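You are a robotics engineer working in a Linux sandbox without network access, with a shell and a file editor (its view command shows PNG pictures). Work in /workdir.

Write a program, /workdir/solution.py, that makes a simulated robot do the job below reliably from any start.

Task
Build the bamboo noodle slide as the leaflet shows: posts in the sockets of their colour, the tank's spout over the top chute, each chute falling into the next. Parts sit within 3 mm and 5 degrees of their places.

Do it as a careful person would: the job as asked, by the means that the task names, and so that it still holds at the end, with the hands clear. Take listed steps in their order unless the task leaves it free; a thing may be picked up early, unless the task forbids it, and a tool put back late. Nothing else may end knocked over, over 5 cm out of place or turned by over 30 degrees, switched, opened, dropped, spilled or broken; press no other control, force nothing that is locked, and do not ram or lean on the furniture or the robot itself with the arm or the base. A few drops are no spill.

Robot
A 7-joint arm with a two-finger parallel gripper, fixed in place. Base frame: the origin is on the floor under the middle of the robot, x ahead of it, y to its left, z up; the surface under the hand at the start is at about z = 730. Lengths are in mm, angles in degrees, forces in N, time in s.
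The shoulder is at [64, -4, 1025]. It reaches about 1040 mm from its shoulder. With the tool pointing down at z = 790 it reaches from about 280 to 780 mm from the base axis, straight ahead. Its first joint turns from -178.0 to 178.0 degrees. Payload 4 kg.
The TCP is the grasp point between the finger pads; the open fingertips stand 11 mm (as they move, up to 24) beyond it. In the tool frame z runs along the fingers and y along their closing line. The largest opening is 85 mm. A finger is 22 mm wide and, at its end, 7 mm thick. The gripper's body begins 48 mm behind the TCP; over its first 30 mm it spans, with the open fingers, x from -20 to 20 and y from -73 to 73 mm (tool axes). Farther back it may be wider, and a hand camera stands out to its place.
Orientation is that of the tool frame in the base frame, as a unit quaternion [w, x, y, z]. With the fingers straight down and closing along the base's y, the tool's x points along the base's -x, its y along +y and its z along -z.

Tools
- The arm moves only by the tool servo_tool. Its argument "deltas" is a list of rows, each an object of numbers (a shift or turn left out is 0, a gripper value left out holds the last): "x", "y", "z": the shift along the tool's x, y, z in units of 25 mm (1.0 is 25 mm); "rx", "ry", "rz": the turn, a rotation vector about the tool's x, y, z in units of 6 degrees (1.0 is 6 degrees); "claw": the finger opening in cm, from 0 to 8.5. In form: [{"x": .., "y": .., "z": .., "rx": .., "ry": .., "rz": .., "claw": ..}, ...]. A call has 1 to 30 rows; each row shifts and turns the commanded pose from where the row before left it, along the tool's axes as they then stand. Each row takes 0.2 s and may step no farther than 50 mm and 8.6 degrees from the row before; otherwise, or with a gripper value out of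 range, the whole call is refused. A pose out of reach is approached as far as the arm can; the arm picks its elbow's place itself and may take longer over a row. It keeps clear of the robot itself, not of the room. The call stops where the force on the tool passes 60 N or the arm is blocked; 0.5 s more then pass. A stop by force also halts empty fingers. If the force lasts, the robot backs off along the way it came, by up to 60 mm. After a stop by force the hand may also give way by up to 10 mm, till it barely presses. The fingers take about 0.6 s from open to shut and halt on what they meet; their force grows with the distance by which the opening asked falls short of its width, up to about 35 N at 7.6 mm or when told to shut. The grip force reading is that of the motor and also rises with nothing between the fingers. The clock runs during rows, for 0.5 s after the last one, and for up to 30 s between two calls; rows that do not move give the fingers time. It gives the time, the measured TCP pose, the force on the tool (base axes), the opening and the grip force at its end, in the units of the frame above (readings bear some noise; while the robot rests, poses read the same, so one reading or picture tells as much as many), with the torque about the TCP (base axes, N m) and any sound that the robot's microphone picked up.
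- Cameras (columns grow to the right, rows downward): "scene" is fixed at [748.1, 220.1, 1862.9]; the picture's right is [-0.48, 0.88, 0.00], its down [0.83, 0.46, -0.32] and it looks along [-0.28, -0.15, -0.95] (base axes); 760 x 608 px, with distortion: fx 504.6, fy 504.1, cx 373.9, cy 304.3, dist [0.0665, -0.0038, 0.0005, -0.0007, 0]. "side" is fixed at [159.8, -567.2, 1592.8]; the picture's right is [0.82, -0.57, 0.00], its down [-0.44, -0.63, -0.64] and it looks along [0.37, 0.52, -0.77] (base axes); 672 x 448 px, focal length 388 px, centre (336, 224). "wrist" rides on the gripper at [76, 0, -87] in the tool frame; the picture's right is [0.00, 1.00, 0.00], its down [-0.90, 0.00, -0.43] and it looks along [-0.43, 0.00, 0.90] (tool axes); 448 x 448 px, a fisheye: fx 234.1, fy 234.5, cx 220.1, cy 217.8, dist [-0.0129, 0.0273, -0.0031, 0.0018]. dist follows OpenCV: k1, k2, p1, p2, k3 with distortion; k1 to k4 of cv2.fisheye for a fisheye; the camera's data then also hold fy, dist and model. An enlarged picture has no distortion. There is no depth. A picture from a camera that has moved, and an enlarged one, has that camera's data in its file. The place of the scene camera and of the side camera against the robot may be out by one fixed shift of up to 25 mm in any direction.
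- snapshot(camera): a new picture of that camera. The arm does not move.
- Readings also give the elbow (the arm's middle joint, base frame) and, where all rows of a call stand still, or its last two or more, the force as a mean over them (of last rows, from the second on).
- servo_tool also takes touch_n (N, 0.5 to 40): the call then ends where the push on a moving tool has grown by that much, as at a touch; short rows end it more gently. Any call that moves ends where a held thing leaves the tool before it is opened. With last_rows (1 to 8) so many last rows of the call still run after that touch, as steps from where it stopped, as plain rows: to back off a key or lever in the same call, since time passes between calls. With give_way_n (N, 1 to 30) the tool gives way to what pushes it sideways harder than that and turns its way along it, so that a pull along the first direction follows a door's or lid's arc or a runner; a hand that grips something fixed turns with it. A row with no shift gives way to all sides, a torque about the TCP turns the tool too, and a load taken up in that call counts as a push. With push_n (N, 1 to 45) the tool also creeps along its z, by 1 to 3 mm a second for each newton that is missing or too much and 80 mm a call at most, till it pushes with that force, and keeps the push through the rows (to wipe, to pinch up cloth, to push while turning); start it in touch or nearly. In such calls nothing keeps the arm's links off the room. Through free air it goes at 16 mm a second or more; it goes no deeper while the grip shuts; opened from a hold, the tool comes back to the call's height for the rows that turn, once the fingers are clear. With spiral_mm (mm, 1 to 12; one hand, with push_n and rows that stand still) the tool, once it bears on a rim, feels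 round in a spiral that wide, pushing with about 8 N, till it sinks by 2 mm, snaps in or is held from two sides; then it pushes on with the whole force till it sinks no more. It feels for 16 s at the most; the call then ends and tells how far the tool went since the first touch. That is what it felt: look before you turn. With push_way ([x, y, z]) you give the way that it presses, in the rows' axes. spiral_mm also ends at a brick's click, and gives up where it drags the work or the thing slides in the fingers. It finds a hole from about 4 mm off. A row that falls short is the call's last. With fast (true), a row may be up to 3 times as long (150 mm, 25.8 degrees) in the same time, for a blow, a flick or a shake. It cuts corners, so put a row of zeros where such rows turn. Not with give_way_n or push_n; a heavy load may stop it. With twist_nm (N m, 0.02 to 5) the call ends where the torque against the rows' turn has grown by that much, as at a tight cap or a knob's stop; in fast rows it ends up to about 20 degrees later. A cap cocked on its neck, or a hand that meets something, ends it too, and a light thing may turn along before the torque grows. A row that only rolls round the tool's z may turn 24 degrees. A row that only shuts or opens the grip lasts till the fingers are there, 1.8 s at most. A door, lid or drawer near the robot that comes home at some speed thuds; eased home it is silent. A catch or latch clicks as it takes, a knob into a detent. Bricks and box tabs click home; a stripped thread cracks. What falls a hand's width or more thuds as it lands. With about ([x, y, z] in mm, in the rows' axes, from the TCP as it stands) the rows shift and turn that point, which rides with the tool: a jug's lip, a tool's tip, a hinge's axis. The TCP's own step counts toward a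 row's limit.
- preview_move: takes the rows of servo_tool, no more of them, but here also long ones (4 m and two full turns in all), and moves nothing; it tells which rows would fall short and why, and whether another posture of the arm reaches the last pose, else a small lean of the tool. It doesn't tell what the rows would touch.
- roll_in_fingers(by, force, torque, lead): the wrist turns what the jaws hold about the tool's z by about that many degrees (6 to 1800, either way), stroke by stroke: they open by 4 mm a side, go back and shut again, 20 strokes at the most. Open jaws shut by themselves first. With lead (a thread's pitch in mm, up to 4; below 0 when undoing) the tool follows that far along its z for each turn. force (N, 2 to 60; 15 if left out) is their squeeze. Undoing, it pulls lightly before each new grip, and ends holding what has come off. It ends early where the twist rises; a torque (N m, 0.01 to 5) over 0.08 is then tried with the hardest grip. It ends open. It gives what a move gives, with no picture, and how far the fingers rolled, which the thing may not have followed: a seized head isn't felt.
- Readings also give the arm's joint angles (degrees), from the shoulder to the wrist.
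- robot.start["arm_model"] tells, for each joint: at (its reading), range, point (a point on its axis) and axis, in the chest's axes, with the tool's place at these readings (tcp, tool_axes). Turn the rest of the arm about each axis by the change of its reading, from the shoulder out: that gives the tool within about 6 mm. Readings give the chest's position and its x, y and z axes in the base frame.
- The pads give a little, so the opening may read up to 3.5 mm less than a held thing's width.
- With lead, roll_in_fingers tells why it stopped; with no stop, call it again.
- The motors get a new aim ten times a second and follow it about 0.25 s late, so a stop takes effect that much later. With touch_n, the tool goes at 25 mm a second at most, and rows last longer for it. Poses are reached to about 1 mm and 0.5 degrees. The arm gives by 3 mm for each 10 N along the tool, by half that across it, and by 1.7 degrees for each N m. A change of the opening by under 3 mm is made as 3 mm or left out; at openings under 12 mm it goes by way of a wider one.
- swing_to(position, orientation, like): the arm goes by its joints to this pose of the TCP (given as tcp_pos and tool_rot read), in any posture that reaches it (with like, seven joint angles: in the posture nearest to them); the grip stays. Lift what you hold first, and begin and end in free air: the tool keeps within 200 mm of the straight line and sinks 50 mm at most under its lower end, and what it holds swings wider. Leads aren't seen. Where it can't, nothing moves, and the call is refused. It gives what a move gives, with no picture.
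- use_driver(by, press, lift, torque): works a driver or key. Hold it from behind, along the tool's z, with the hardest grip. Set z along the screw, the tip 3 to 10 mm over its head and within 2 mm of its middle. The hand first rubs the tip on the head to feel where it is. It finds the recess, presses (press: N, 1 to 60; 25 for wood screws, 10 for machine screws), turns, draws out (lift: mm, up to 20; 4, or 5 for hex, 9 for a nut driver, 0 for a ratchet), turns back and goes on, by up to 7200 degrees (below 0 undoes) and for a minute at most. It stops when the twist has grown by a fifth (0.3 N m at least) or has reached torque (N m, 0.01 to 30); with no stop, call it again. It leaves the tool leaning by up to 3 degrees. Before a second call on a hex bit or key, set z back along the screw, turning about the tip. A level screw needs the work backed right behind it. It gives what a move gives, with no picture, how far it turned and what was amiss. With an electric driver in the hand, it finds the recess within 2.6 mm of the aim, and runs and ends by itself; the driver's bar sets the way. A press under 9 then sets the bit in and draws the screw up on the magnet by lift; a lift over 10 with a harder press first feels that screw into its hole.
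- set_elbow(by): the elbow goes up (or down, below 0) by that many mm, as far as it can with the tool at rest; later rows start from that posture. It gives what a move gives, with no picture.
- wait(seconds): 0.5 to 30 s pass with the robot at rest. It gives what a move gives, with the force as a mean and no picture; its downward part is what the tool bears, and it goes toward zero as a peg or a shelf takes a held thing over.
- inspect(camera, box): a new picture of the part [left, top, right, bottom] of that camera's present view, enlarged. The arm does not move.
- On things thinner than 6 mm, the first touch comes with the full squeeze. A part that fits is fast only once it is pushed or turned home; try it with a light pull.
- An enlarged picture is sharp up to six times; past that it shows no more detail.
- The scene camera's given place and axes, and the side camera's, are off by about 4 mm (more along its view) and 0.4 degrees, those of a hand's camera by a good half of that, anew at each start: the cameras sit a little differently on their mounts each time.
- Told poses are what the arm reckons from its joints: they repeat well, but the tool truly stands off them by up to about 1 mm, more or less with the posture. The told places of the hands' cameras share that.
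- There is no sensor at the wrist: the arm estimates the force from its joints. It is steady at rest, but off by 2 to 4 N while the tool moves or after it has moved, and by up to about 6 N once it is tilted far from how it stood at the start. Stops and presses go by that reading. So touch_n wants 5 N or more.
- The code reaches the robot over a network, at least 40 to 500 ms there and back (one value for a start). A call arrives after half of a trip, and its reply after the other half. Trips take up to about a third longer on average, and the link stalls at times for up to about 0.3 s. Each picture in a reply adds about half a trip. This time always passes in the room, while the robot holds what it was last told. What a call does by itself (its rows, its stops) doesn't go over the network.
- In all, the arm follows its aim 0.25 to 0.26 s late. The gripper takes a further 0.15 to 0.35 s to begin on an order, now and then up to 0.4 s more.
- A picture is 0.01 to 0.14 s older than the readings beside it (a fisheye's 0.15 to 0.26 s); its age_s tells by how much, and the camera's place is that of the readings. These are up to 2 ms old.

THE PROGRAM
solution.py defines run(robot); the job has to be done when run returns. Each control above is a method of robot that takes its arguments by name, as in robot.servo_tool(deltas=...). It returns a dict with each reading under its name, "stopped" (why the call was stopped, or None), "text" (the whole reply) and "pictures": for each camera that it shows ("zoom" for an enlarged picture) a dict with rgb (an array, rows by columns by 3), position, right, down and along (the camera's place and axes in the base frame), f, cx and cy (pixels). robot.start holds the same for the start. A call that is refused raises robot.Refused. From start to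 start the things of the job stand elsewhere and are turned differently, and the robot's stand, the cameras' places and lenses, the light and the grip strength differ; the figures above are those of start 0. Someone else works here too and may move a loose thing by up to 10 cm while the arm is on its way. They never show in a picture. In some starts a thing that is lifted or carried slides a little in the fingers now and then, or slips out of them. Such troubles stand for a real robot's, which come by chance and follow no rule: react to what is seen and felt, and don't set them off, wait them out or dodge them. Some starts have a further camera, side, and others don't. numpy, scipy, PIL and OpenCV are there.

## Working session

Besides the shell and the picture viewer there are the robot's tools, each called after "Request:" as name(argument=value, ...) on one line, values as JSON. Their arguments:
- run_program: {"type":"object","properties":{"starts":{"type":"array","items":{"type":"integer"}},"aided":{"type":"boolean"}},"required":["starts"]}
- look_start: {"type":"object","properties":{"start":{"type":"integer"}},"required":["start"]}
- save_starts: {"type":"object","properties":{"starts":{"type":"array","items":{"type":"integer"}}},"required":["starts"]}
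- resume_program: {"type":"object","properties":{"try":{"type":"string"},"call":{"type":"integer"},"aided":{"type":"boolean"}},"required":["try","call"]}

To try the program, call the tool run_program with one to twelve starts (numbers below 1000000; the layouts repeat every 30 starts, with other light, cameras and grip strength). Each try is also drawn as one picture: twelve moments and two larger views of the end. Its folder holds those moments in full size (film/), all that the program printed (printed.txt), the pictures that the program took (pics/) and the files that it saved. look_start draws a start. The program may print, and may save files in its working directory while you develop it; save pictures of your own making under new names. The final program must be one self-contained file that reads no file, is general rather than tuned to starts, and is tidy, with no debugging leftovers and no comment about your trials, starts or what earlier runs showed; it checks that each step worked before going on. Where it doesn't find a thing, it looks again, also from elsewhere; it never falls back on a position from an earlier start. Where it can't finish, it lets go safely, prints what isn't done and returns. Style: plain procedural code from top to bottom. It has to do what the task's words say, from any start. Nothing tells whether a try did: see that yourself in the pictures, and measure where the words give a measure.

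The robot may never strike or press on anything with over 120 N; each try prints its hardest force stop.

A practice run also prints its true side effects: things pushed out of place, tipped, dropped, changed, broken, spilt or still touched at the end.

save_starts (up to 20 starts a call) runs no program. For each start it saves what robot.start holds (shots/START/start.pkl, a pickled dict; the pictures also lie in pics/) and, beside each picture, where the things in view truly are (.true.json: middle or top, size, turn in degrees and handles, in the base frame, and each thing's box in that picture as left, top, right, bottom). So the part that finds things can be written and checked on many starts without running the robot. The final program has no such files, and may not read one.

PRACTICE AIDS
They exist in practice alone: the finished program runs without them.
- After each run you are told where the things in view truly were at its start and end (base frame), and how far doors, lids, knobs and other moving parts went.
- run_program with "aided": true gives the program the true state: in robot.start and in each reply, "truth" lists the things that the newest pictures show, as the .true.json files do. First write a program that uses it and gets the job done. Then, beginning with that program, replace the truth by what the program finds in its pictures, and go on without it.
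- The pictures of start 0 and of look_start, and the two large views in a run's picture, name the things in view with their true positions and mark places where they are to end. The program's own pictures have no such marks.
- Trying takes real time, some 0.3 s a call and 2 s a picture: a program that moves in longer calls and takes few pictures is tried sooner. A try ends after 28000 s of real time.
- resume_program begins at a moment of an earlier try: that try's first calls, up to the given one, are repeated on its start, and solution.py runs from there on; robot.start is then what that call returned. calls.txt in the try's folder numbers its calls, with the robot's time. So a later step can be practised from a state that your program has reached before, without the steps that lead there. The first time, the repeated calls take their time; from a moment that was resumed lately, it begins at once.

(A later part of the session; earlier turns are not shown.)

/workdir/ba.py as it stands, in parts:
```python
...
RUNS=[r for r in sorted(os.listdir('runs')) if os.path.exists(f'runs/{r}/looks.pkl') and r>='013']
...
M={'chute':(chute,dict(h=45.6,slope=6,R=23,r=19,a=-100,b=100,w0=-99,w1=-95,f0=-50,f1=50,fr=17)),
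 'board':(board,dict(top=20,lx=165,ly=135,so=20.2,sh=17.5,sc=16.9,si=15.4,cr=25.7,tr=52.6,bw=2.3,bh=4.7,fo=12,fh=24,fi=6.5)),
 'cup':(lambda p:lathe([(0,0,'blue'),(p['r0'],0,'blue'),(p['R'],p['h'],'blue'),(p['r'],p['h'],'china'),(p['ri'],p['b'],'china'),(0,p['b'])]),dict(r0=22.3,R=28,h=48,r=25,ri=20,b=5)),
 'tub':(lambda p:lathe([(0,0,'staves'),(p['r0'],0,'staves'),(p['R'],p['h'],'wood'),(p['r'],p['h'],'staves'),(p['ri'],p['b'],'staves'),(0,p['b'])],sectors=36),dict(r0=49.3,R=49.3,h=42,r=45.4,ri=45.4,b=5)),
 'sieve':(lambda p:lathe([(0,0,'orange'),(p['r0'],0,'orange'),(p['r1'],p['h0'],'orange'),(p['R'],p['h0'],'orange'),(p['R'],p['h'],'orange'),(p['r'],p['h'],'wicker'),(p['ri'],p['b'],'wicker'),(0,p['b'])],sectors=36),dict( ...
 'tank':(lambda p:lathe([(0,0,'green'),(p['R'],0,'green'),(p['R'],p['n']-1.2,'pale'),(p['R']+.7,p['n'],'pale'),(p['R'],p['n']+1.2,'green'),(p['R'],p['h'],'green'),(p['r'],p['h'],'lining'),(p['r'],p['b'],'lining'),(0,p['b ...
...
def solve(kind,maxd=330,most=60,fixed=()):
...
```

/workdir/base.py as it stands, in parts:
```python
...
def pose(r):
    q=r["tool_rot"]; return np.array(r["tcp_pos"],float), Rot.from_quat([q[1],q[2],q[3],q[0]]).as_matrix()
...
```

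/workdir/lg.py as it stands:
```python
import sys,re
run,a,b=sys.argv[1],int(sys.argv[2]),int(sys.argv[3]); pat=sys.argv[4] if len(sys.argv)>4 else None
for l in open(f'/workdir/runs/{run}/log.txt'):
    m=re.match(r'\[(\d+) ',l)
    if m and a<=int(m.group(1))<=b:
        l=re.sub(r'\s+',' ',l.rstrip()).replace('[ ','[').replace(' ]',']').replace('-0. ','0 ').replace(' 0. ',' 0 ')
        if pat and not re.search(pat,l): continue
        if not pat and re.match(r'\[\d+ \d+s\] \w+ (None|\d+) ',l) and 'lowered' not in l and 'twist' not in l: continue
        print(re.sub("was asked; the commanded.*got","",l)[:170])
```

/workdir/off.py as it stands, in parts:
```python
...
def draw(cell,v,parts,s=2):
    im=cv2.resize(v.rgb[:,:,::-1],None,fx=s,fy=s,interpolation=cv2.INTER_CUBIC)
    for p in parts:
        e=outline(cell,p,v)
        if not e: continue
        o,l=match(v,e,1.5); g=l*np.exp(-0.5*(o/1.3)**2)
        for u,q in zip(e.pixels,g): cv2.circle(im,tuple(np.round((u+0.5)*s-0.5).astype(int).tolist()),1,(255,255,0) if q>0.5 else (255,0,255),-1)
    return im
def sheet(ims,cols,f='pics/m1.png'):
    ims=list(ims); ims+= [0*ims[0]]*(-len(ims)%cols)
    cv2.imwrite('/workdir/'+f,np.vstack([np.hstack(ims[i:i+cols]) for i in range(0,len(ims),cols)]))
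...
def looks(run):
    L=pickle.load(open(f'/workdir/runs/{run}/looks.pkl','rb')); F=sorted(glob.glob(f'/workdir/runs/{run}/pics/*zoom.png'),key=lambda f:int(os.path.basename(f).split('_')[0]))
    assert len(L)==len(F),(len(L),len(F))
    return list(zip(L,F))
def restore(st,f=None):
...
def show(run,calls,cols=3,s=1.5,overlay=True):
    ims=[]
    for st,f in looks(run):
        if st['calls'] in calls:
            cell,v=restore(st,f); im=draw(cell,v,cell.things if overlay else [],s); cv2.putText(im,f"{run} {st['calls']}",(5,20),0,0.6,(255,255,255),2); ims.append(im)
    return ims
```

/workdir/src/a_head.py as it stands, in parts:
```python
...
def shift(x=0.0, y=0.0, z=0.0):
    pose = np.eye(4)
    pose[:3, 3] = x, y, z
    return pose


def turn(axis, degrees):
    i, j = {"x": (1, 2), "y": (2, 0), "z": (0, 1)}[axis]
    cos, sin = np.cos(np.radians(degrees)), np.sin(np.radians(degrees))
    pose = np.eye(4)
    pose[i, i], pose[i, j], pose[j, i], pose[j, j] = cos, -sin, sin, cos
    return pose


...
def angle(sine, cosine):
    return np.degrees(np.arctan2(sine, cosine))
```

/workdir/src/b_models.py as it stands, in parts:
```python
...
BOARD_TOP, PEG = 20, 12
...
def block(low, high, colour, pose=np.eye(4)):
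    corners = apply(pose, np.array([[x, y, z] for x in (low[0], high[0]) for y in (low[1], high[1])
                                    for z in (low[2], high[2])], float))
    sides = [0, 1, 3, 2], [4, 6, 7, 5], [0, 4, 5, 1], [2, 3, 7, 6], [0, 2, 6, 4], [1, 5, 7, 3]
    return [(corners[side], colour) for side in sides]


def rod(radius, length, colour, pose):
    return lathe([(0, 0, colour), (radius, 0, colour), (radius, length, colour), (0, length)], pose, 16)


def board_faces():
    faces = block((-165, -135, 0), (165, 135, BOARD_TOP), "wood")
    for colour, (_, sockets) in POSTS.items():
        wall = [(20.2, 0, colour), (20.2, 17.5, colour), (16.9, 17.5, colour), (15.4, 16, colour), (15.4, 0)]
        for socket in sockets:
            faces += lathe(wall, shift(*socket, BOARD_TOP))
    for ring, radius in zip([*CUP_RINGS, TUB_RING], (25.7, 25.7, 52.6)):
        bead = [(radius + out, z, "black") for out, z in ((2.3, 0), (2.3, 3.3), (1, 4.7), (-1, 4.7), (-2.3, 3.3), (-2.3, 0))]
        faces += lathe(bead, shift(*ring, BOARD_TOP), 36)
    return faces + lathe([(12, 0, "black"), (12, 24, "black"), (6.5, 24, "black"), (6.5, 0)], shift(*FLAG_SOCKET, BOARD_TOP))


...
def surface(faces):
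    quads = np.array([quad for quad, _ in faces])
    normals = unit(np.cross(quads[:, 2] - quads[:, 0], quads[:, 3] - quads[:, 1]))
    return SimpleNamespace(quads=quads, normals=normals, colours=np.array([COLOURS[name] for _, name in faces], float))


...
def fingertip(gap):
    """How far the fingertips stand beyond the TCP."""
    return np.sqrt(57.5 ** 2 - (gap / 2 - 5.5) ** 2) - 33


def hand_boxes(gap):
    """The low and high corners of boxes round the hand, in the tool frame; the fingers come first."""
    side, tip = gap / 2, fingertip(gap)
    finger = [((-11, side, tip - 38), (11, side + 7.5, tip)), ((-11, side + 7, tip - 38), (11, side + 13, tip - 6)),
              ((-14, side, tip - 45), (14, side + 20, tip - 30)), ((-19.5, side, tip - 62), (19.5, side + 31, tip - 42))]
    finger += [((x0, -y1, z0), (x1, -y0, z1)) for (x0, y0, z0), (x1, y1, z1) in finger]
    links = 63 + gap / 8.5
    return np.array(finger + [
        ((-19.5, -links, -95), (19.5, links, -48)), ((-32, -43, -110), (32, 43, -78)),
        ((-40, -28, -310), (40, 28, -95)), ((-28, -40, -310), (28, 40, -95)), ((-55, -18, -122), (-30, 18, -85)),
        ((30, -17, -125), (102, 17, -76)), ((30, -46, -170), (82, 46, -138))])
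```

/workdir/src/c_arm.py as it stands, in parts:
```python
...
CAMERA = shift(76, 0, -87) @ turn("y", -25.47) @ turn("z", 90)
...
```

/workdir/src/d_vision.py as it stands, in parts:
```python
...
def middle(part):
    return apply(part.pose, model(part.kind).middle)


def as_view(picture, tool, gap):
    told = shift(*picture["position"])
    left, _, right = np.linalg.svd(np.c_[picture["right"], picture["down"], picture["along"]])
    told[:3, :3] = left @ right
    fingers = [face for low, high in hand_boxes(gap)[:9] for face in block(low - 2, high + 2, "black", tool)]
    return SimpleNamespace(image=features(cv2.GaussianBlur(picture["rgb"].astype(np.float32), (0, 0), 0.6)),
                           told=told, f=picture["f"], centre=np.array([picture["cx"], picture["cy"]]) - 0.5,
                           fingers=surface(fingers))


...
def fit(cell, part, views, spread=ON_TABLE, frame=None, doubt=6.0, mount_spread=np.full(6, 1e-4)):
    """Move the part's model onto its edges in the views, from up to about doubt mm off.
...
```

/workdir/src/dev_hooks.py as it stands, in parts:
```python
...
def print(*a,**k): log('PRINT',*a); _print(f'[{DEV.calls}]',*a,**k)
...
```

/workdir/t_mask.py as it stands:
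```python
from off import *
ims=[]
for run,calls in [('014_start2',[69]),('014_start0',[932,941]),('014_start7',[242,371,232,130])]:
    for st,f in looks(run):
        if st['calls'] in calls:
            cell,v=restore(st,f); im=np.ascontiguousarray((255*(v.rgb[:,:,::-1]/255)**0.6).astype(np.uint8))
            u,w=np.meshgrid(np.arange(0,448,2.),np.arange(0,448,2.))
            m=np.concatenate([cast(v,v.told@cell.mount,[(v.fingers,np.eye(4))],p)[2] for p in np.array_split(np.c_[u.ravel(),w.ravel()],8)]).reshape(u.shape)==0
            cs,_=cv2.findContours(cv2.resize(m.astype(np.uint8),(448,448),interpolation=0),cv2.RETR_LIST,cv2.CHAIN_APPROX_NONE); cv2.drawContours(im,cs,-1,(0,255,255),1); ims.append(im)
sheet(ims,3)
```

View /workdir/pics/m1.png

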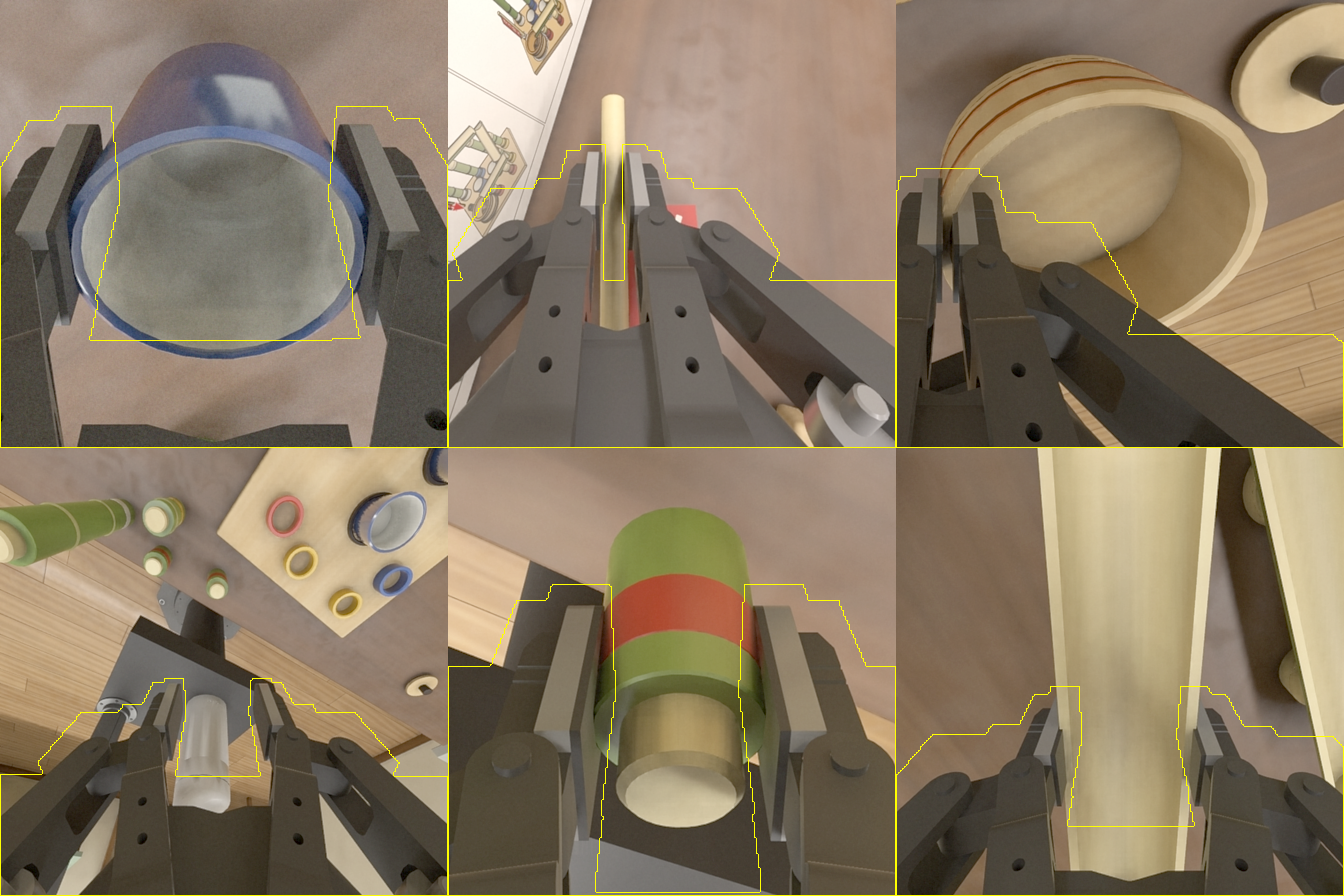

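```bash
cd /workdir; python - <<'P'
import re
s=open('src/b_models.py').read()
s=s.replace('''def hand_boxes(gap):
    """The low and high corners of boxes round the hand, in the tool frame; the fingers come first."""''','''def finger_faces(gap, tool):
    """The fingers and their links, as far as they hide things from the hand camera."""
    side, tip = gap / 2, fingertip(gap)
    faces = block((-20, -40, -95), (20, 40, -62), "black", tool)
    for half in tool, tool @ turn("z", 180):
        inner = half @ shift(0, 12.7, -78) @ turn("x", -angle(side - 5.5, tip + 33))
        outer = half @ shift(0, side + 24, tip - 50) @ turn("x", 45 - side * 0.85)
        faces += block((-11.5, side, tip - 38), (11.5, side + 8, tip + 1), "black", half)
        faces += block((-8, side + 7, tip - 45), (8, side + 16, tip - 4), "black", half)
        faces += block((-20, -6, 0), (20, 10, 64), "black", inner) + block((-15, -8, -70), (15, 8, 9), "black", outer)
    return faces


def hand_boxes(gap):
    """The low and high corners of boxes round the hand, in the tool frame."""''')
open('src/b_models.py','w').write(s)
s=open('src/d_vision.py').read()
s=s.replace('''    fingers = [face for low, high in hand_boxes(gap)[:9] for face in block(low - 2, high + 2, "black", tool)]
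''','').replace('fingers=surface(fingers))','fingers=surface(finger_faces(gap, tool)))')
open('src/d_vision.py','w').write(s)
P
sed -i "s/('014_start2',\[69\])/('014_start2',[69,11])/; s/\[242,371,232,130\]/[371,232,130,33]/" t_mask.py; python t_mask.py
```

```text
(no output)
```

View /workdir/pics/m1.png

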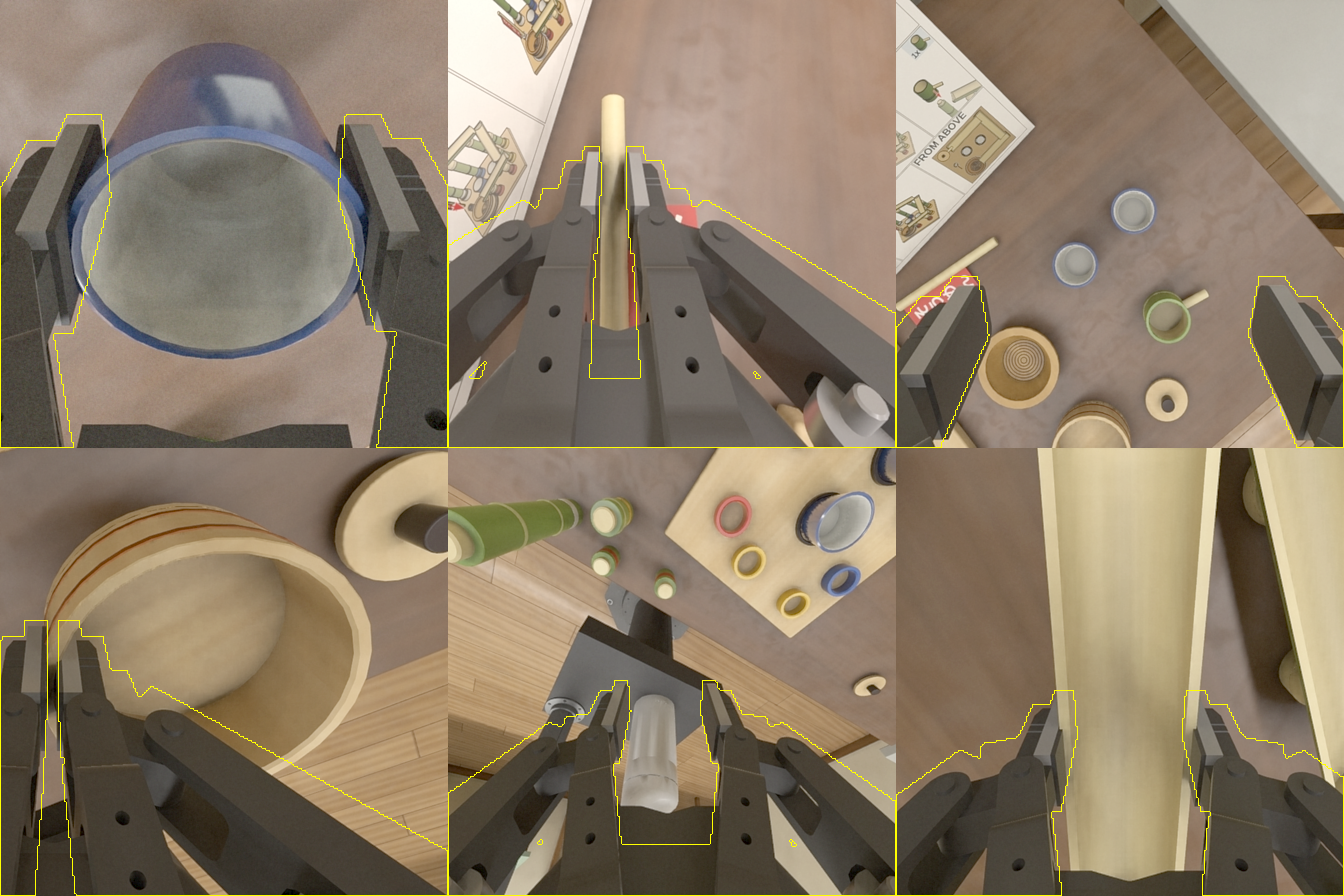

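```bash
cd /workdir; python - <<'P'
s=open('src/b_models.py').read()
s=s.replace('(20, 40, -62)','(20, 40, -55)').replace('shift(0, side + 24, tip - 50)','shift(0, side + 22, tip - 53)').replace('block((-15, -8, -70), (15, 8, 9)','block((-14, -8, -70), (14, 8, 8)')
s=s.replace('block((-11.5, side, tip - 38), (11.5, side + 8, tip + 1)','block((-11, side + 0.8, tip - 38), (11, side + 9, tip)').replace('block((-20, -6, 0), (20, 10, 64)','block((-19.5, -6, 0), (19.5, 9, 63)')
s=s.replace('faces = block((-165, -135, 0), (165, 135, BOARD_TOP), "wood")','faces = block((-164.1, -134, 0), (164.1, 134, BOARD_TOP), "wood")')
open('src/b_models.py','w').write(s)
P
python t_mask.py; cat > t_crop.py <<'P'
from off import *
# close crops with model points drawn small
ims=[]
for run,calls in [('014_start7',[247,242,227]),('014_start0',eval(sys.argv[1]))]:
    for st,f in looks(run):
        if st['calls'] in calls:
            cell,v=restore(st,f)
            for p in cell.things:
                if p is cell.held or p is cell.board: fit(cell,p,[v],np.array([2,2,.01,.001,.001,.001]),doubt=3)
            ims.append(draw(cell,v,cell.things,1.4))
sheet(ims,2)
P
python - <<'P'
from off import *
print([(st['calls'],st['things'][st['held']][0]) for st,f in looks('014_start0') if st['held'] is not None and st['calls']>600])
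P
```

```text
[(604, 'yellow'), (610, 'yellow'), (612, 'yellow'), (635, 'chute'), (641, 'chute'), (643, 'chute'), (667, 'white'), (672, 'white'), (674, 'white'), (697, 'blue'), (702, 'blue'), (704, 'blue'), (728, 'blue'), (734, 'blue'), (736, 'blue'), (760, 'chute'), (766, 'chute'), (768, 'chute'), (776, 'chute'), (778, 'chute'), (786, 'chute'), (788, 'chute'), (811, 'tank'), (816, 'tank'), (818, 'tank'), (842, 'lid'), (847, 'lid'), (849, 'lid'), (905, 'lid'), (908, 'lid'), (910, 'lid'), (932, 'flag'), (937, 'flag'), (939, 'flag'), (942, 'flag'), (944, 'flag')]
```

```bash
cd /workdir; python - <<'P'
from off import *
L=[st['calls'] for st,f in looks('014_start0')]; print([c for c in L if 790<c<1075])
sheet(show('014_start0',[804,811,818,826,842,849,857,925,1060],s=1,overlay=False),3)
P
python lg.py 014_start0 795 930 'tank|lid|white|lowered|misfit|PRINT' | cut -c1-140
```

```text
[796, 801, 804, 811, 816, 818, 826, 832, 835, 842, 847, 849, 857, 863, 866, 869, 872, 875, 878, 881, 884, 887, 890, 895, 898, 905, 908, 910, 918, 922, 925, 932, 937, 939, 942, 944, 952, 957, 960, 969, 975, 978, 981, 984, 987, 990, 993, 996, 999, 1002, 1007, 1010, 1019, 1025, 1028, 1031, 1034, 1037, 1040, 1043, 1046, 1049, 1052, 1057, 1060, 1069]
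[796 1192s] misfit 0.49 [0.86 1.52 1.17 2.02 -0.27 -0.02]
[796 1192s] ==== STEP 14 tank real 1182
[796 1192s] take tank [320.67 -382.66 730.] cost 0.9 tilt 0 joints [-56. 41. 103. 0 36. 8.] goal [535.23 176.02 950.]
[801 1201s] fit lid 0.83 n130 d [-0.2 0.08 0 0 0. -0.] at [341.64 -296.52 730.]
[801 1201s] fit tank 0.51 n146 d [-0.47 -0.5 0 0. 0 0.82] at [319.96 -383.15 730.]
[804 1204s] fit tank 0.57 n150 d [1.37 0.1 0 0 0 -0.05] at [322.06 -382.56 730.]
[811 1213s] fit tank 0.50 n119 d [-0.76 0.5 -1.5 -0.02 0.15 -0.13] at [320.95 -381.87 763.49]
[811 1213s] fit tank 0.51 n119 d [-0.11 0.03 -0.06 0.03 0.04 -0.11] at [320.85 -381.83 763.44]
[818 1223s] fit tank 0.49 n123 d [-0.33 -0.19 0.08 0.02 0.12 0.15] at [460.75 168.17 997.32]
[818 1223s] fit tank 0.49 n124 d [-0.08 -0.06 -0.01 0 0.03 0.01] at [460.65 168.12 997.31]
[818 1223s] fit white 0.49 n243 d [-0.28 0.63 0.49 0.07 -0.16 -0.] at [535.32 176.41 750.01]
[822 1231s] lowered -1.41 off [-0.41 0.25 -1.41 0.05 -0.25 0.06] force [1.3 1.5 3.5] j3 0.2
[826 1236s] fit tank 0.48 n144 d [0.39 -0.66 0.33 0.23 -0.25 -0.15] at [535.58 176.03 949.01]
[826 1236s] misfit 0.41 [0.12 0.84 -1.01 0.29 -0.01 -0.09]
[826 1236s] ==== STEP 15 lid real 1233
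[826 1236s] take lid [341.83 -296.59 730.] cost 1.4 tilt 0 joints [-46. 38. 114. 0 28. 3.] goal [535.23 176.02 1004.]
[832 1244s] fit lid 0.89 n125 d [-0.11 0.03 0 0. 0 0.] at [341.72 -296.56 730.]
[835 1248s] fit lid 0.71 n125 d [1.33 0.99 0 0 0 -0.] at [343.17 -295.6 730.]
[842 1256s] fit lid 0.64 n75 d [-0.36 -0.2 -0.96 -0.42 0.3 -0.] at [342.48 -295.8 764.34]
[842 1256s] fit lid 0.65 n75 d [-0.05 0 -0.04 -0.01 0.07 0.] at [342.42 -295.81 764.29]
[849 1265s] fit lid 0.51 n76 d [-0.64 0.4 -0.16 0.51 0.41 -0.02] at [504.26 107.84 1044.83]
[849 1265s] fit lid 0.53 n79 d [-0.05 0.13 -0.04 0.13 0.03 -0.03] at [504.21 108. 1044.79]
[849 1265s] fit tank 0.43 n139 d [-0.35 0.48 0.39 -0.06 -0.05 -0.16] at [535.3 176.02 950.7]
[853 1273s] lowered -2.52 off [-0.54 0.55 -2.52 0.09 0.3 0.03] force [1.4 0 1.9] j3 -2.0
[857 1277s] fit lid 0.70 n113 d [-0.51 0.3 -0.5 -0.04 -0.17 -0.] at [535.44 175.96 1001.68]
[857 1277s] misfit 1.01 [-0.14 0.16 -3.02 0.16 0.46 0.03]
[857 1277s] PRINT Step 16: the lid doesn't sit right.
[890 1315s] fit lid 0.66 n129 d [0.21 0.26 0.65 -0.37 -0.54 -0.] at [535.78 176.13 1002.33]
[890 1315s] white 10 0.49 [535.32 176.41 750.01] -92 1.0
[890 1315s] tank 14 0.43 [535.3 176.02 950.7] -93 1.0
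[890 1315s] lid None 0.66 [535.78 176.13 1002.33] -167 1.0
[890 1315s] ==== STEP 15 lid real 1306
[890 1315s] take lid [535.78 176.13 1002.33] cost 4.6 tilt 1 joints [21. 27. 72. 1. 80. -8.] goal [535.29 176.02 1004.]
[895 1325s] fit lid 0.70 n103 d [-0.31 -0.59 -0.11 -0.34 1.01 -0.01] at [535.23 175.45 1002.23]
[898 1328s] fit lid 0.70 n111 d [-0.34 -0.08 -0.55 0.27 0.41 0.] at [535.34 176.11 1001.79]
[905 1337s] fit lid 0.50 n65 d [-0.23 0.71 0.17 0.7 0.95 0.04] at [535.27 176.99 1042.85]
[905 1337s] fit lid 0.58 n65 d [-0.24 0.14 -0.26 0.08 0.21 0.01] at [534.98 177.15 1042.59]
[910 1341s] fit lid 0.54 n72 d [0.55 0.46 -0.07 0.17 -0.13 0.02] at [523.07 102.76 1044.81]
[910 1341s] fit lid 0.54 n72 d [-0.01 0.01 -0.01 -0.07 -0.03 0.01] at [523.06 102.75 1044.8]
[910 1341s] fit tank 0.45 n153 d [-0.22 0.4 0.43 -0.01 -0.07 0.21] at [535.35 176.34 950.69]
[914 1348s] lowered -2.79 off [0.16 -0.04 -2.79 -0.25 -0.01 0.11] force [0.7 1. 0.8] j3 -4.7
[918 1352s] fit lid 0.68 n110 d [-0.6 -0.31 -0.04 -0.32 -0.37 0.] at [534.63 175.93 1001.87]
[918 1352s] misfit 0.98 [0.79 0.07 -2.82 0.2 0.17 0.11]
```

View /workdir/pics/m1.png

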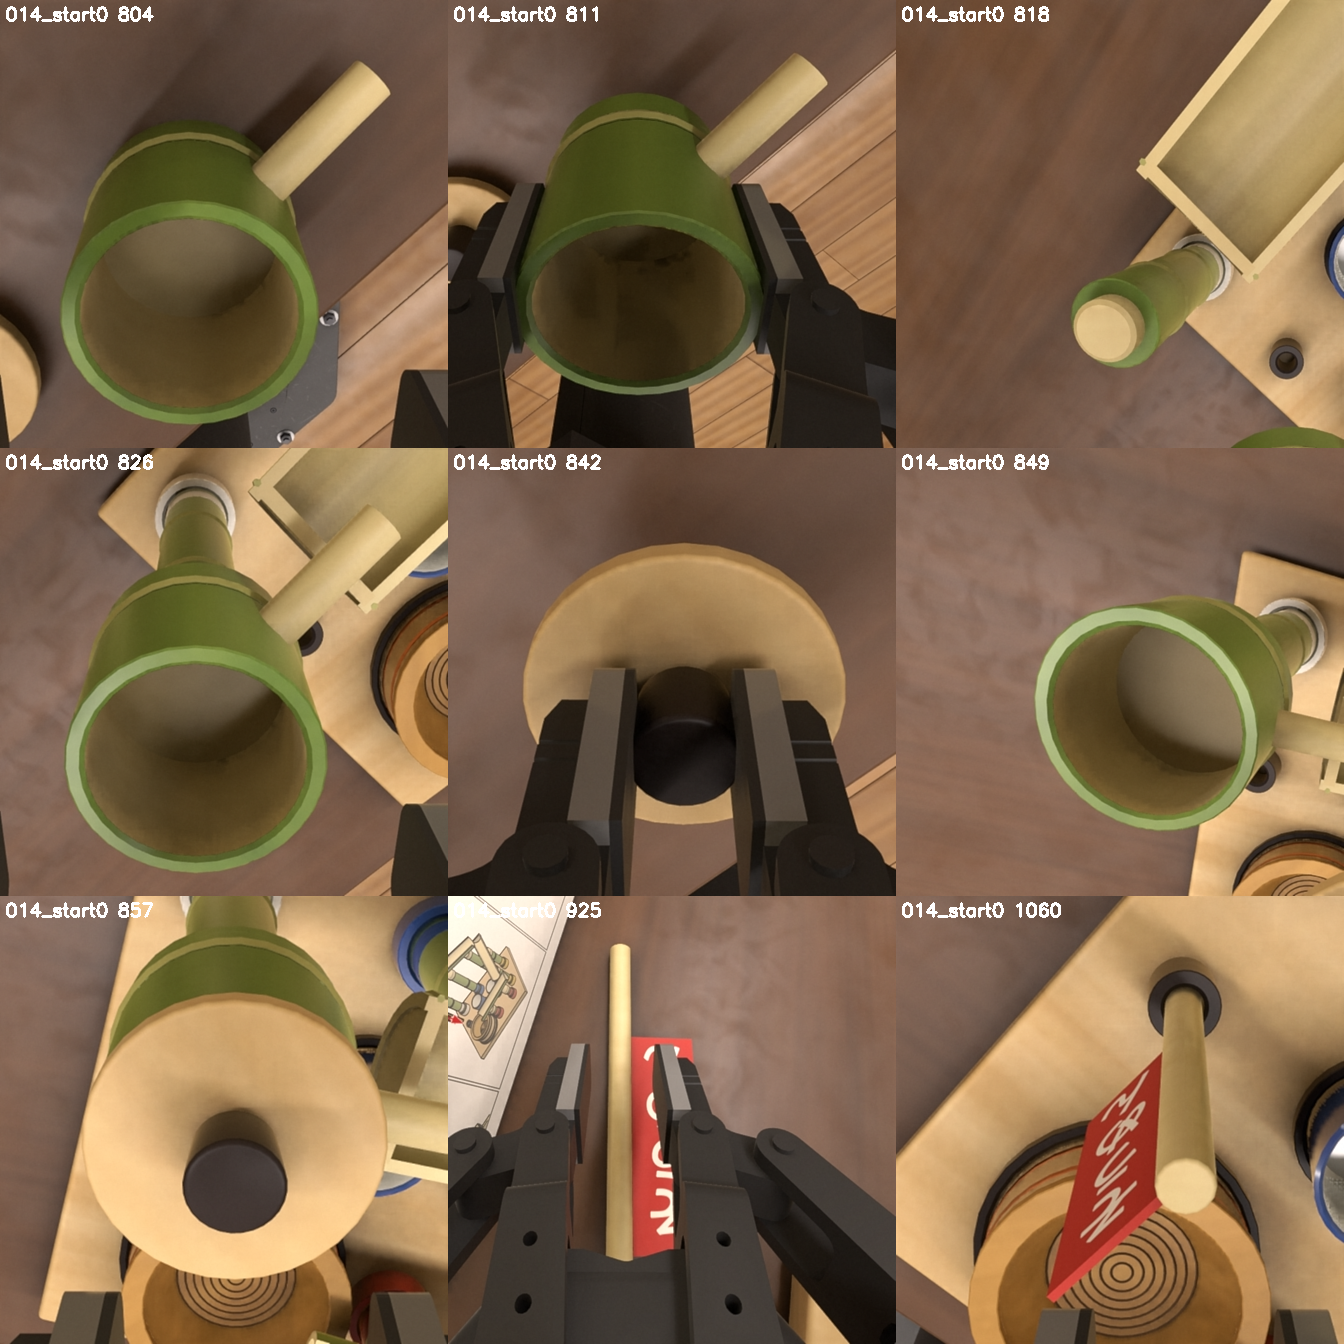

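```bash
cd /workdir; cat > ba2.py <<'P'
import ba
from ba import *
M['flag']=(lambda p: rod(p['r'],p['L'],'pale',np.eye(4))+block((5,-p['t'],p['z0']),(p['w'],p['t'],p['z1']),'red'),dict(r=6,L=160,t=1.2,z0=55,z1=154,w=40))
def data(kind,maxd):
    out=[]
    for run in RUNS:
        for st,f in looks(run):
            cell=restore(st); eye=(st['tool']@CAMERA)[:3,3]
            for i,p in enumerate(cell.things):
                if p.kind==kind and p is not cell.held and norm(middle(p)-eye)<(400 if run=='014_start0' else 560) and (run=='014_start0' or st['calls']<200): out.append((st,f,i,'table'))
    return out
ba.data=data
ba.fit=lambda cell,p,v,s,doubt: [off.fit(cell,p,v,np.array([3,3,1 if p.pose[2,2]>.9 else .2,3,3,3]),doubt=d) for d in (5,2)]
src=open('ba.py').read()
solve('flag',400,80)
P
python ba2.py; python - <<'P'
from off import *
sheet(show('014_start0',[925,960,1060,1069,952,1010],s=1,overlay=True),3)
P
```

```text
flag 0 {'hand': (0, 0), 'table': (12, np.float64(0.803))}
flag 3 {'hand': (0, 0), 'table': (13, np.float64(0.827))}
   r=5.87(6,±0.07) L=159.04(160,±0.40) t=0.25(1.2,±0.17) z0=53.36(55,±0.37) z1=155.87(154,±0.42) w=40.53(40,±0.16)
```

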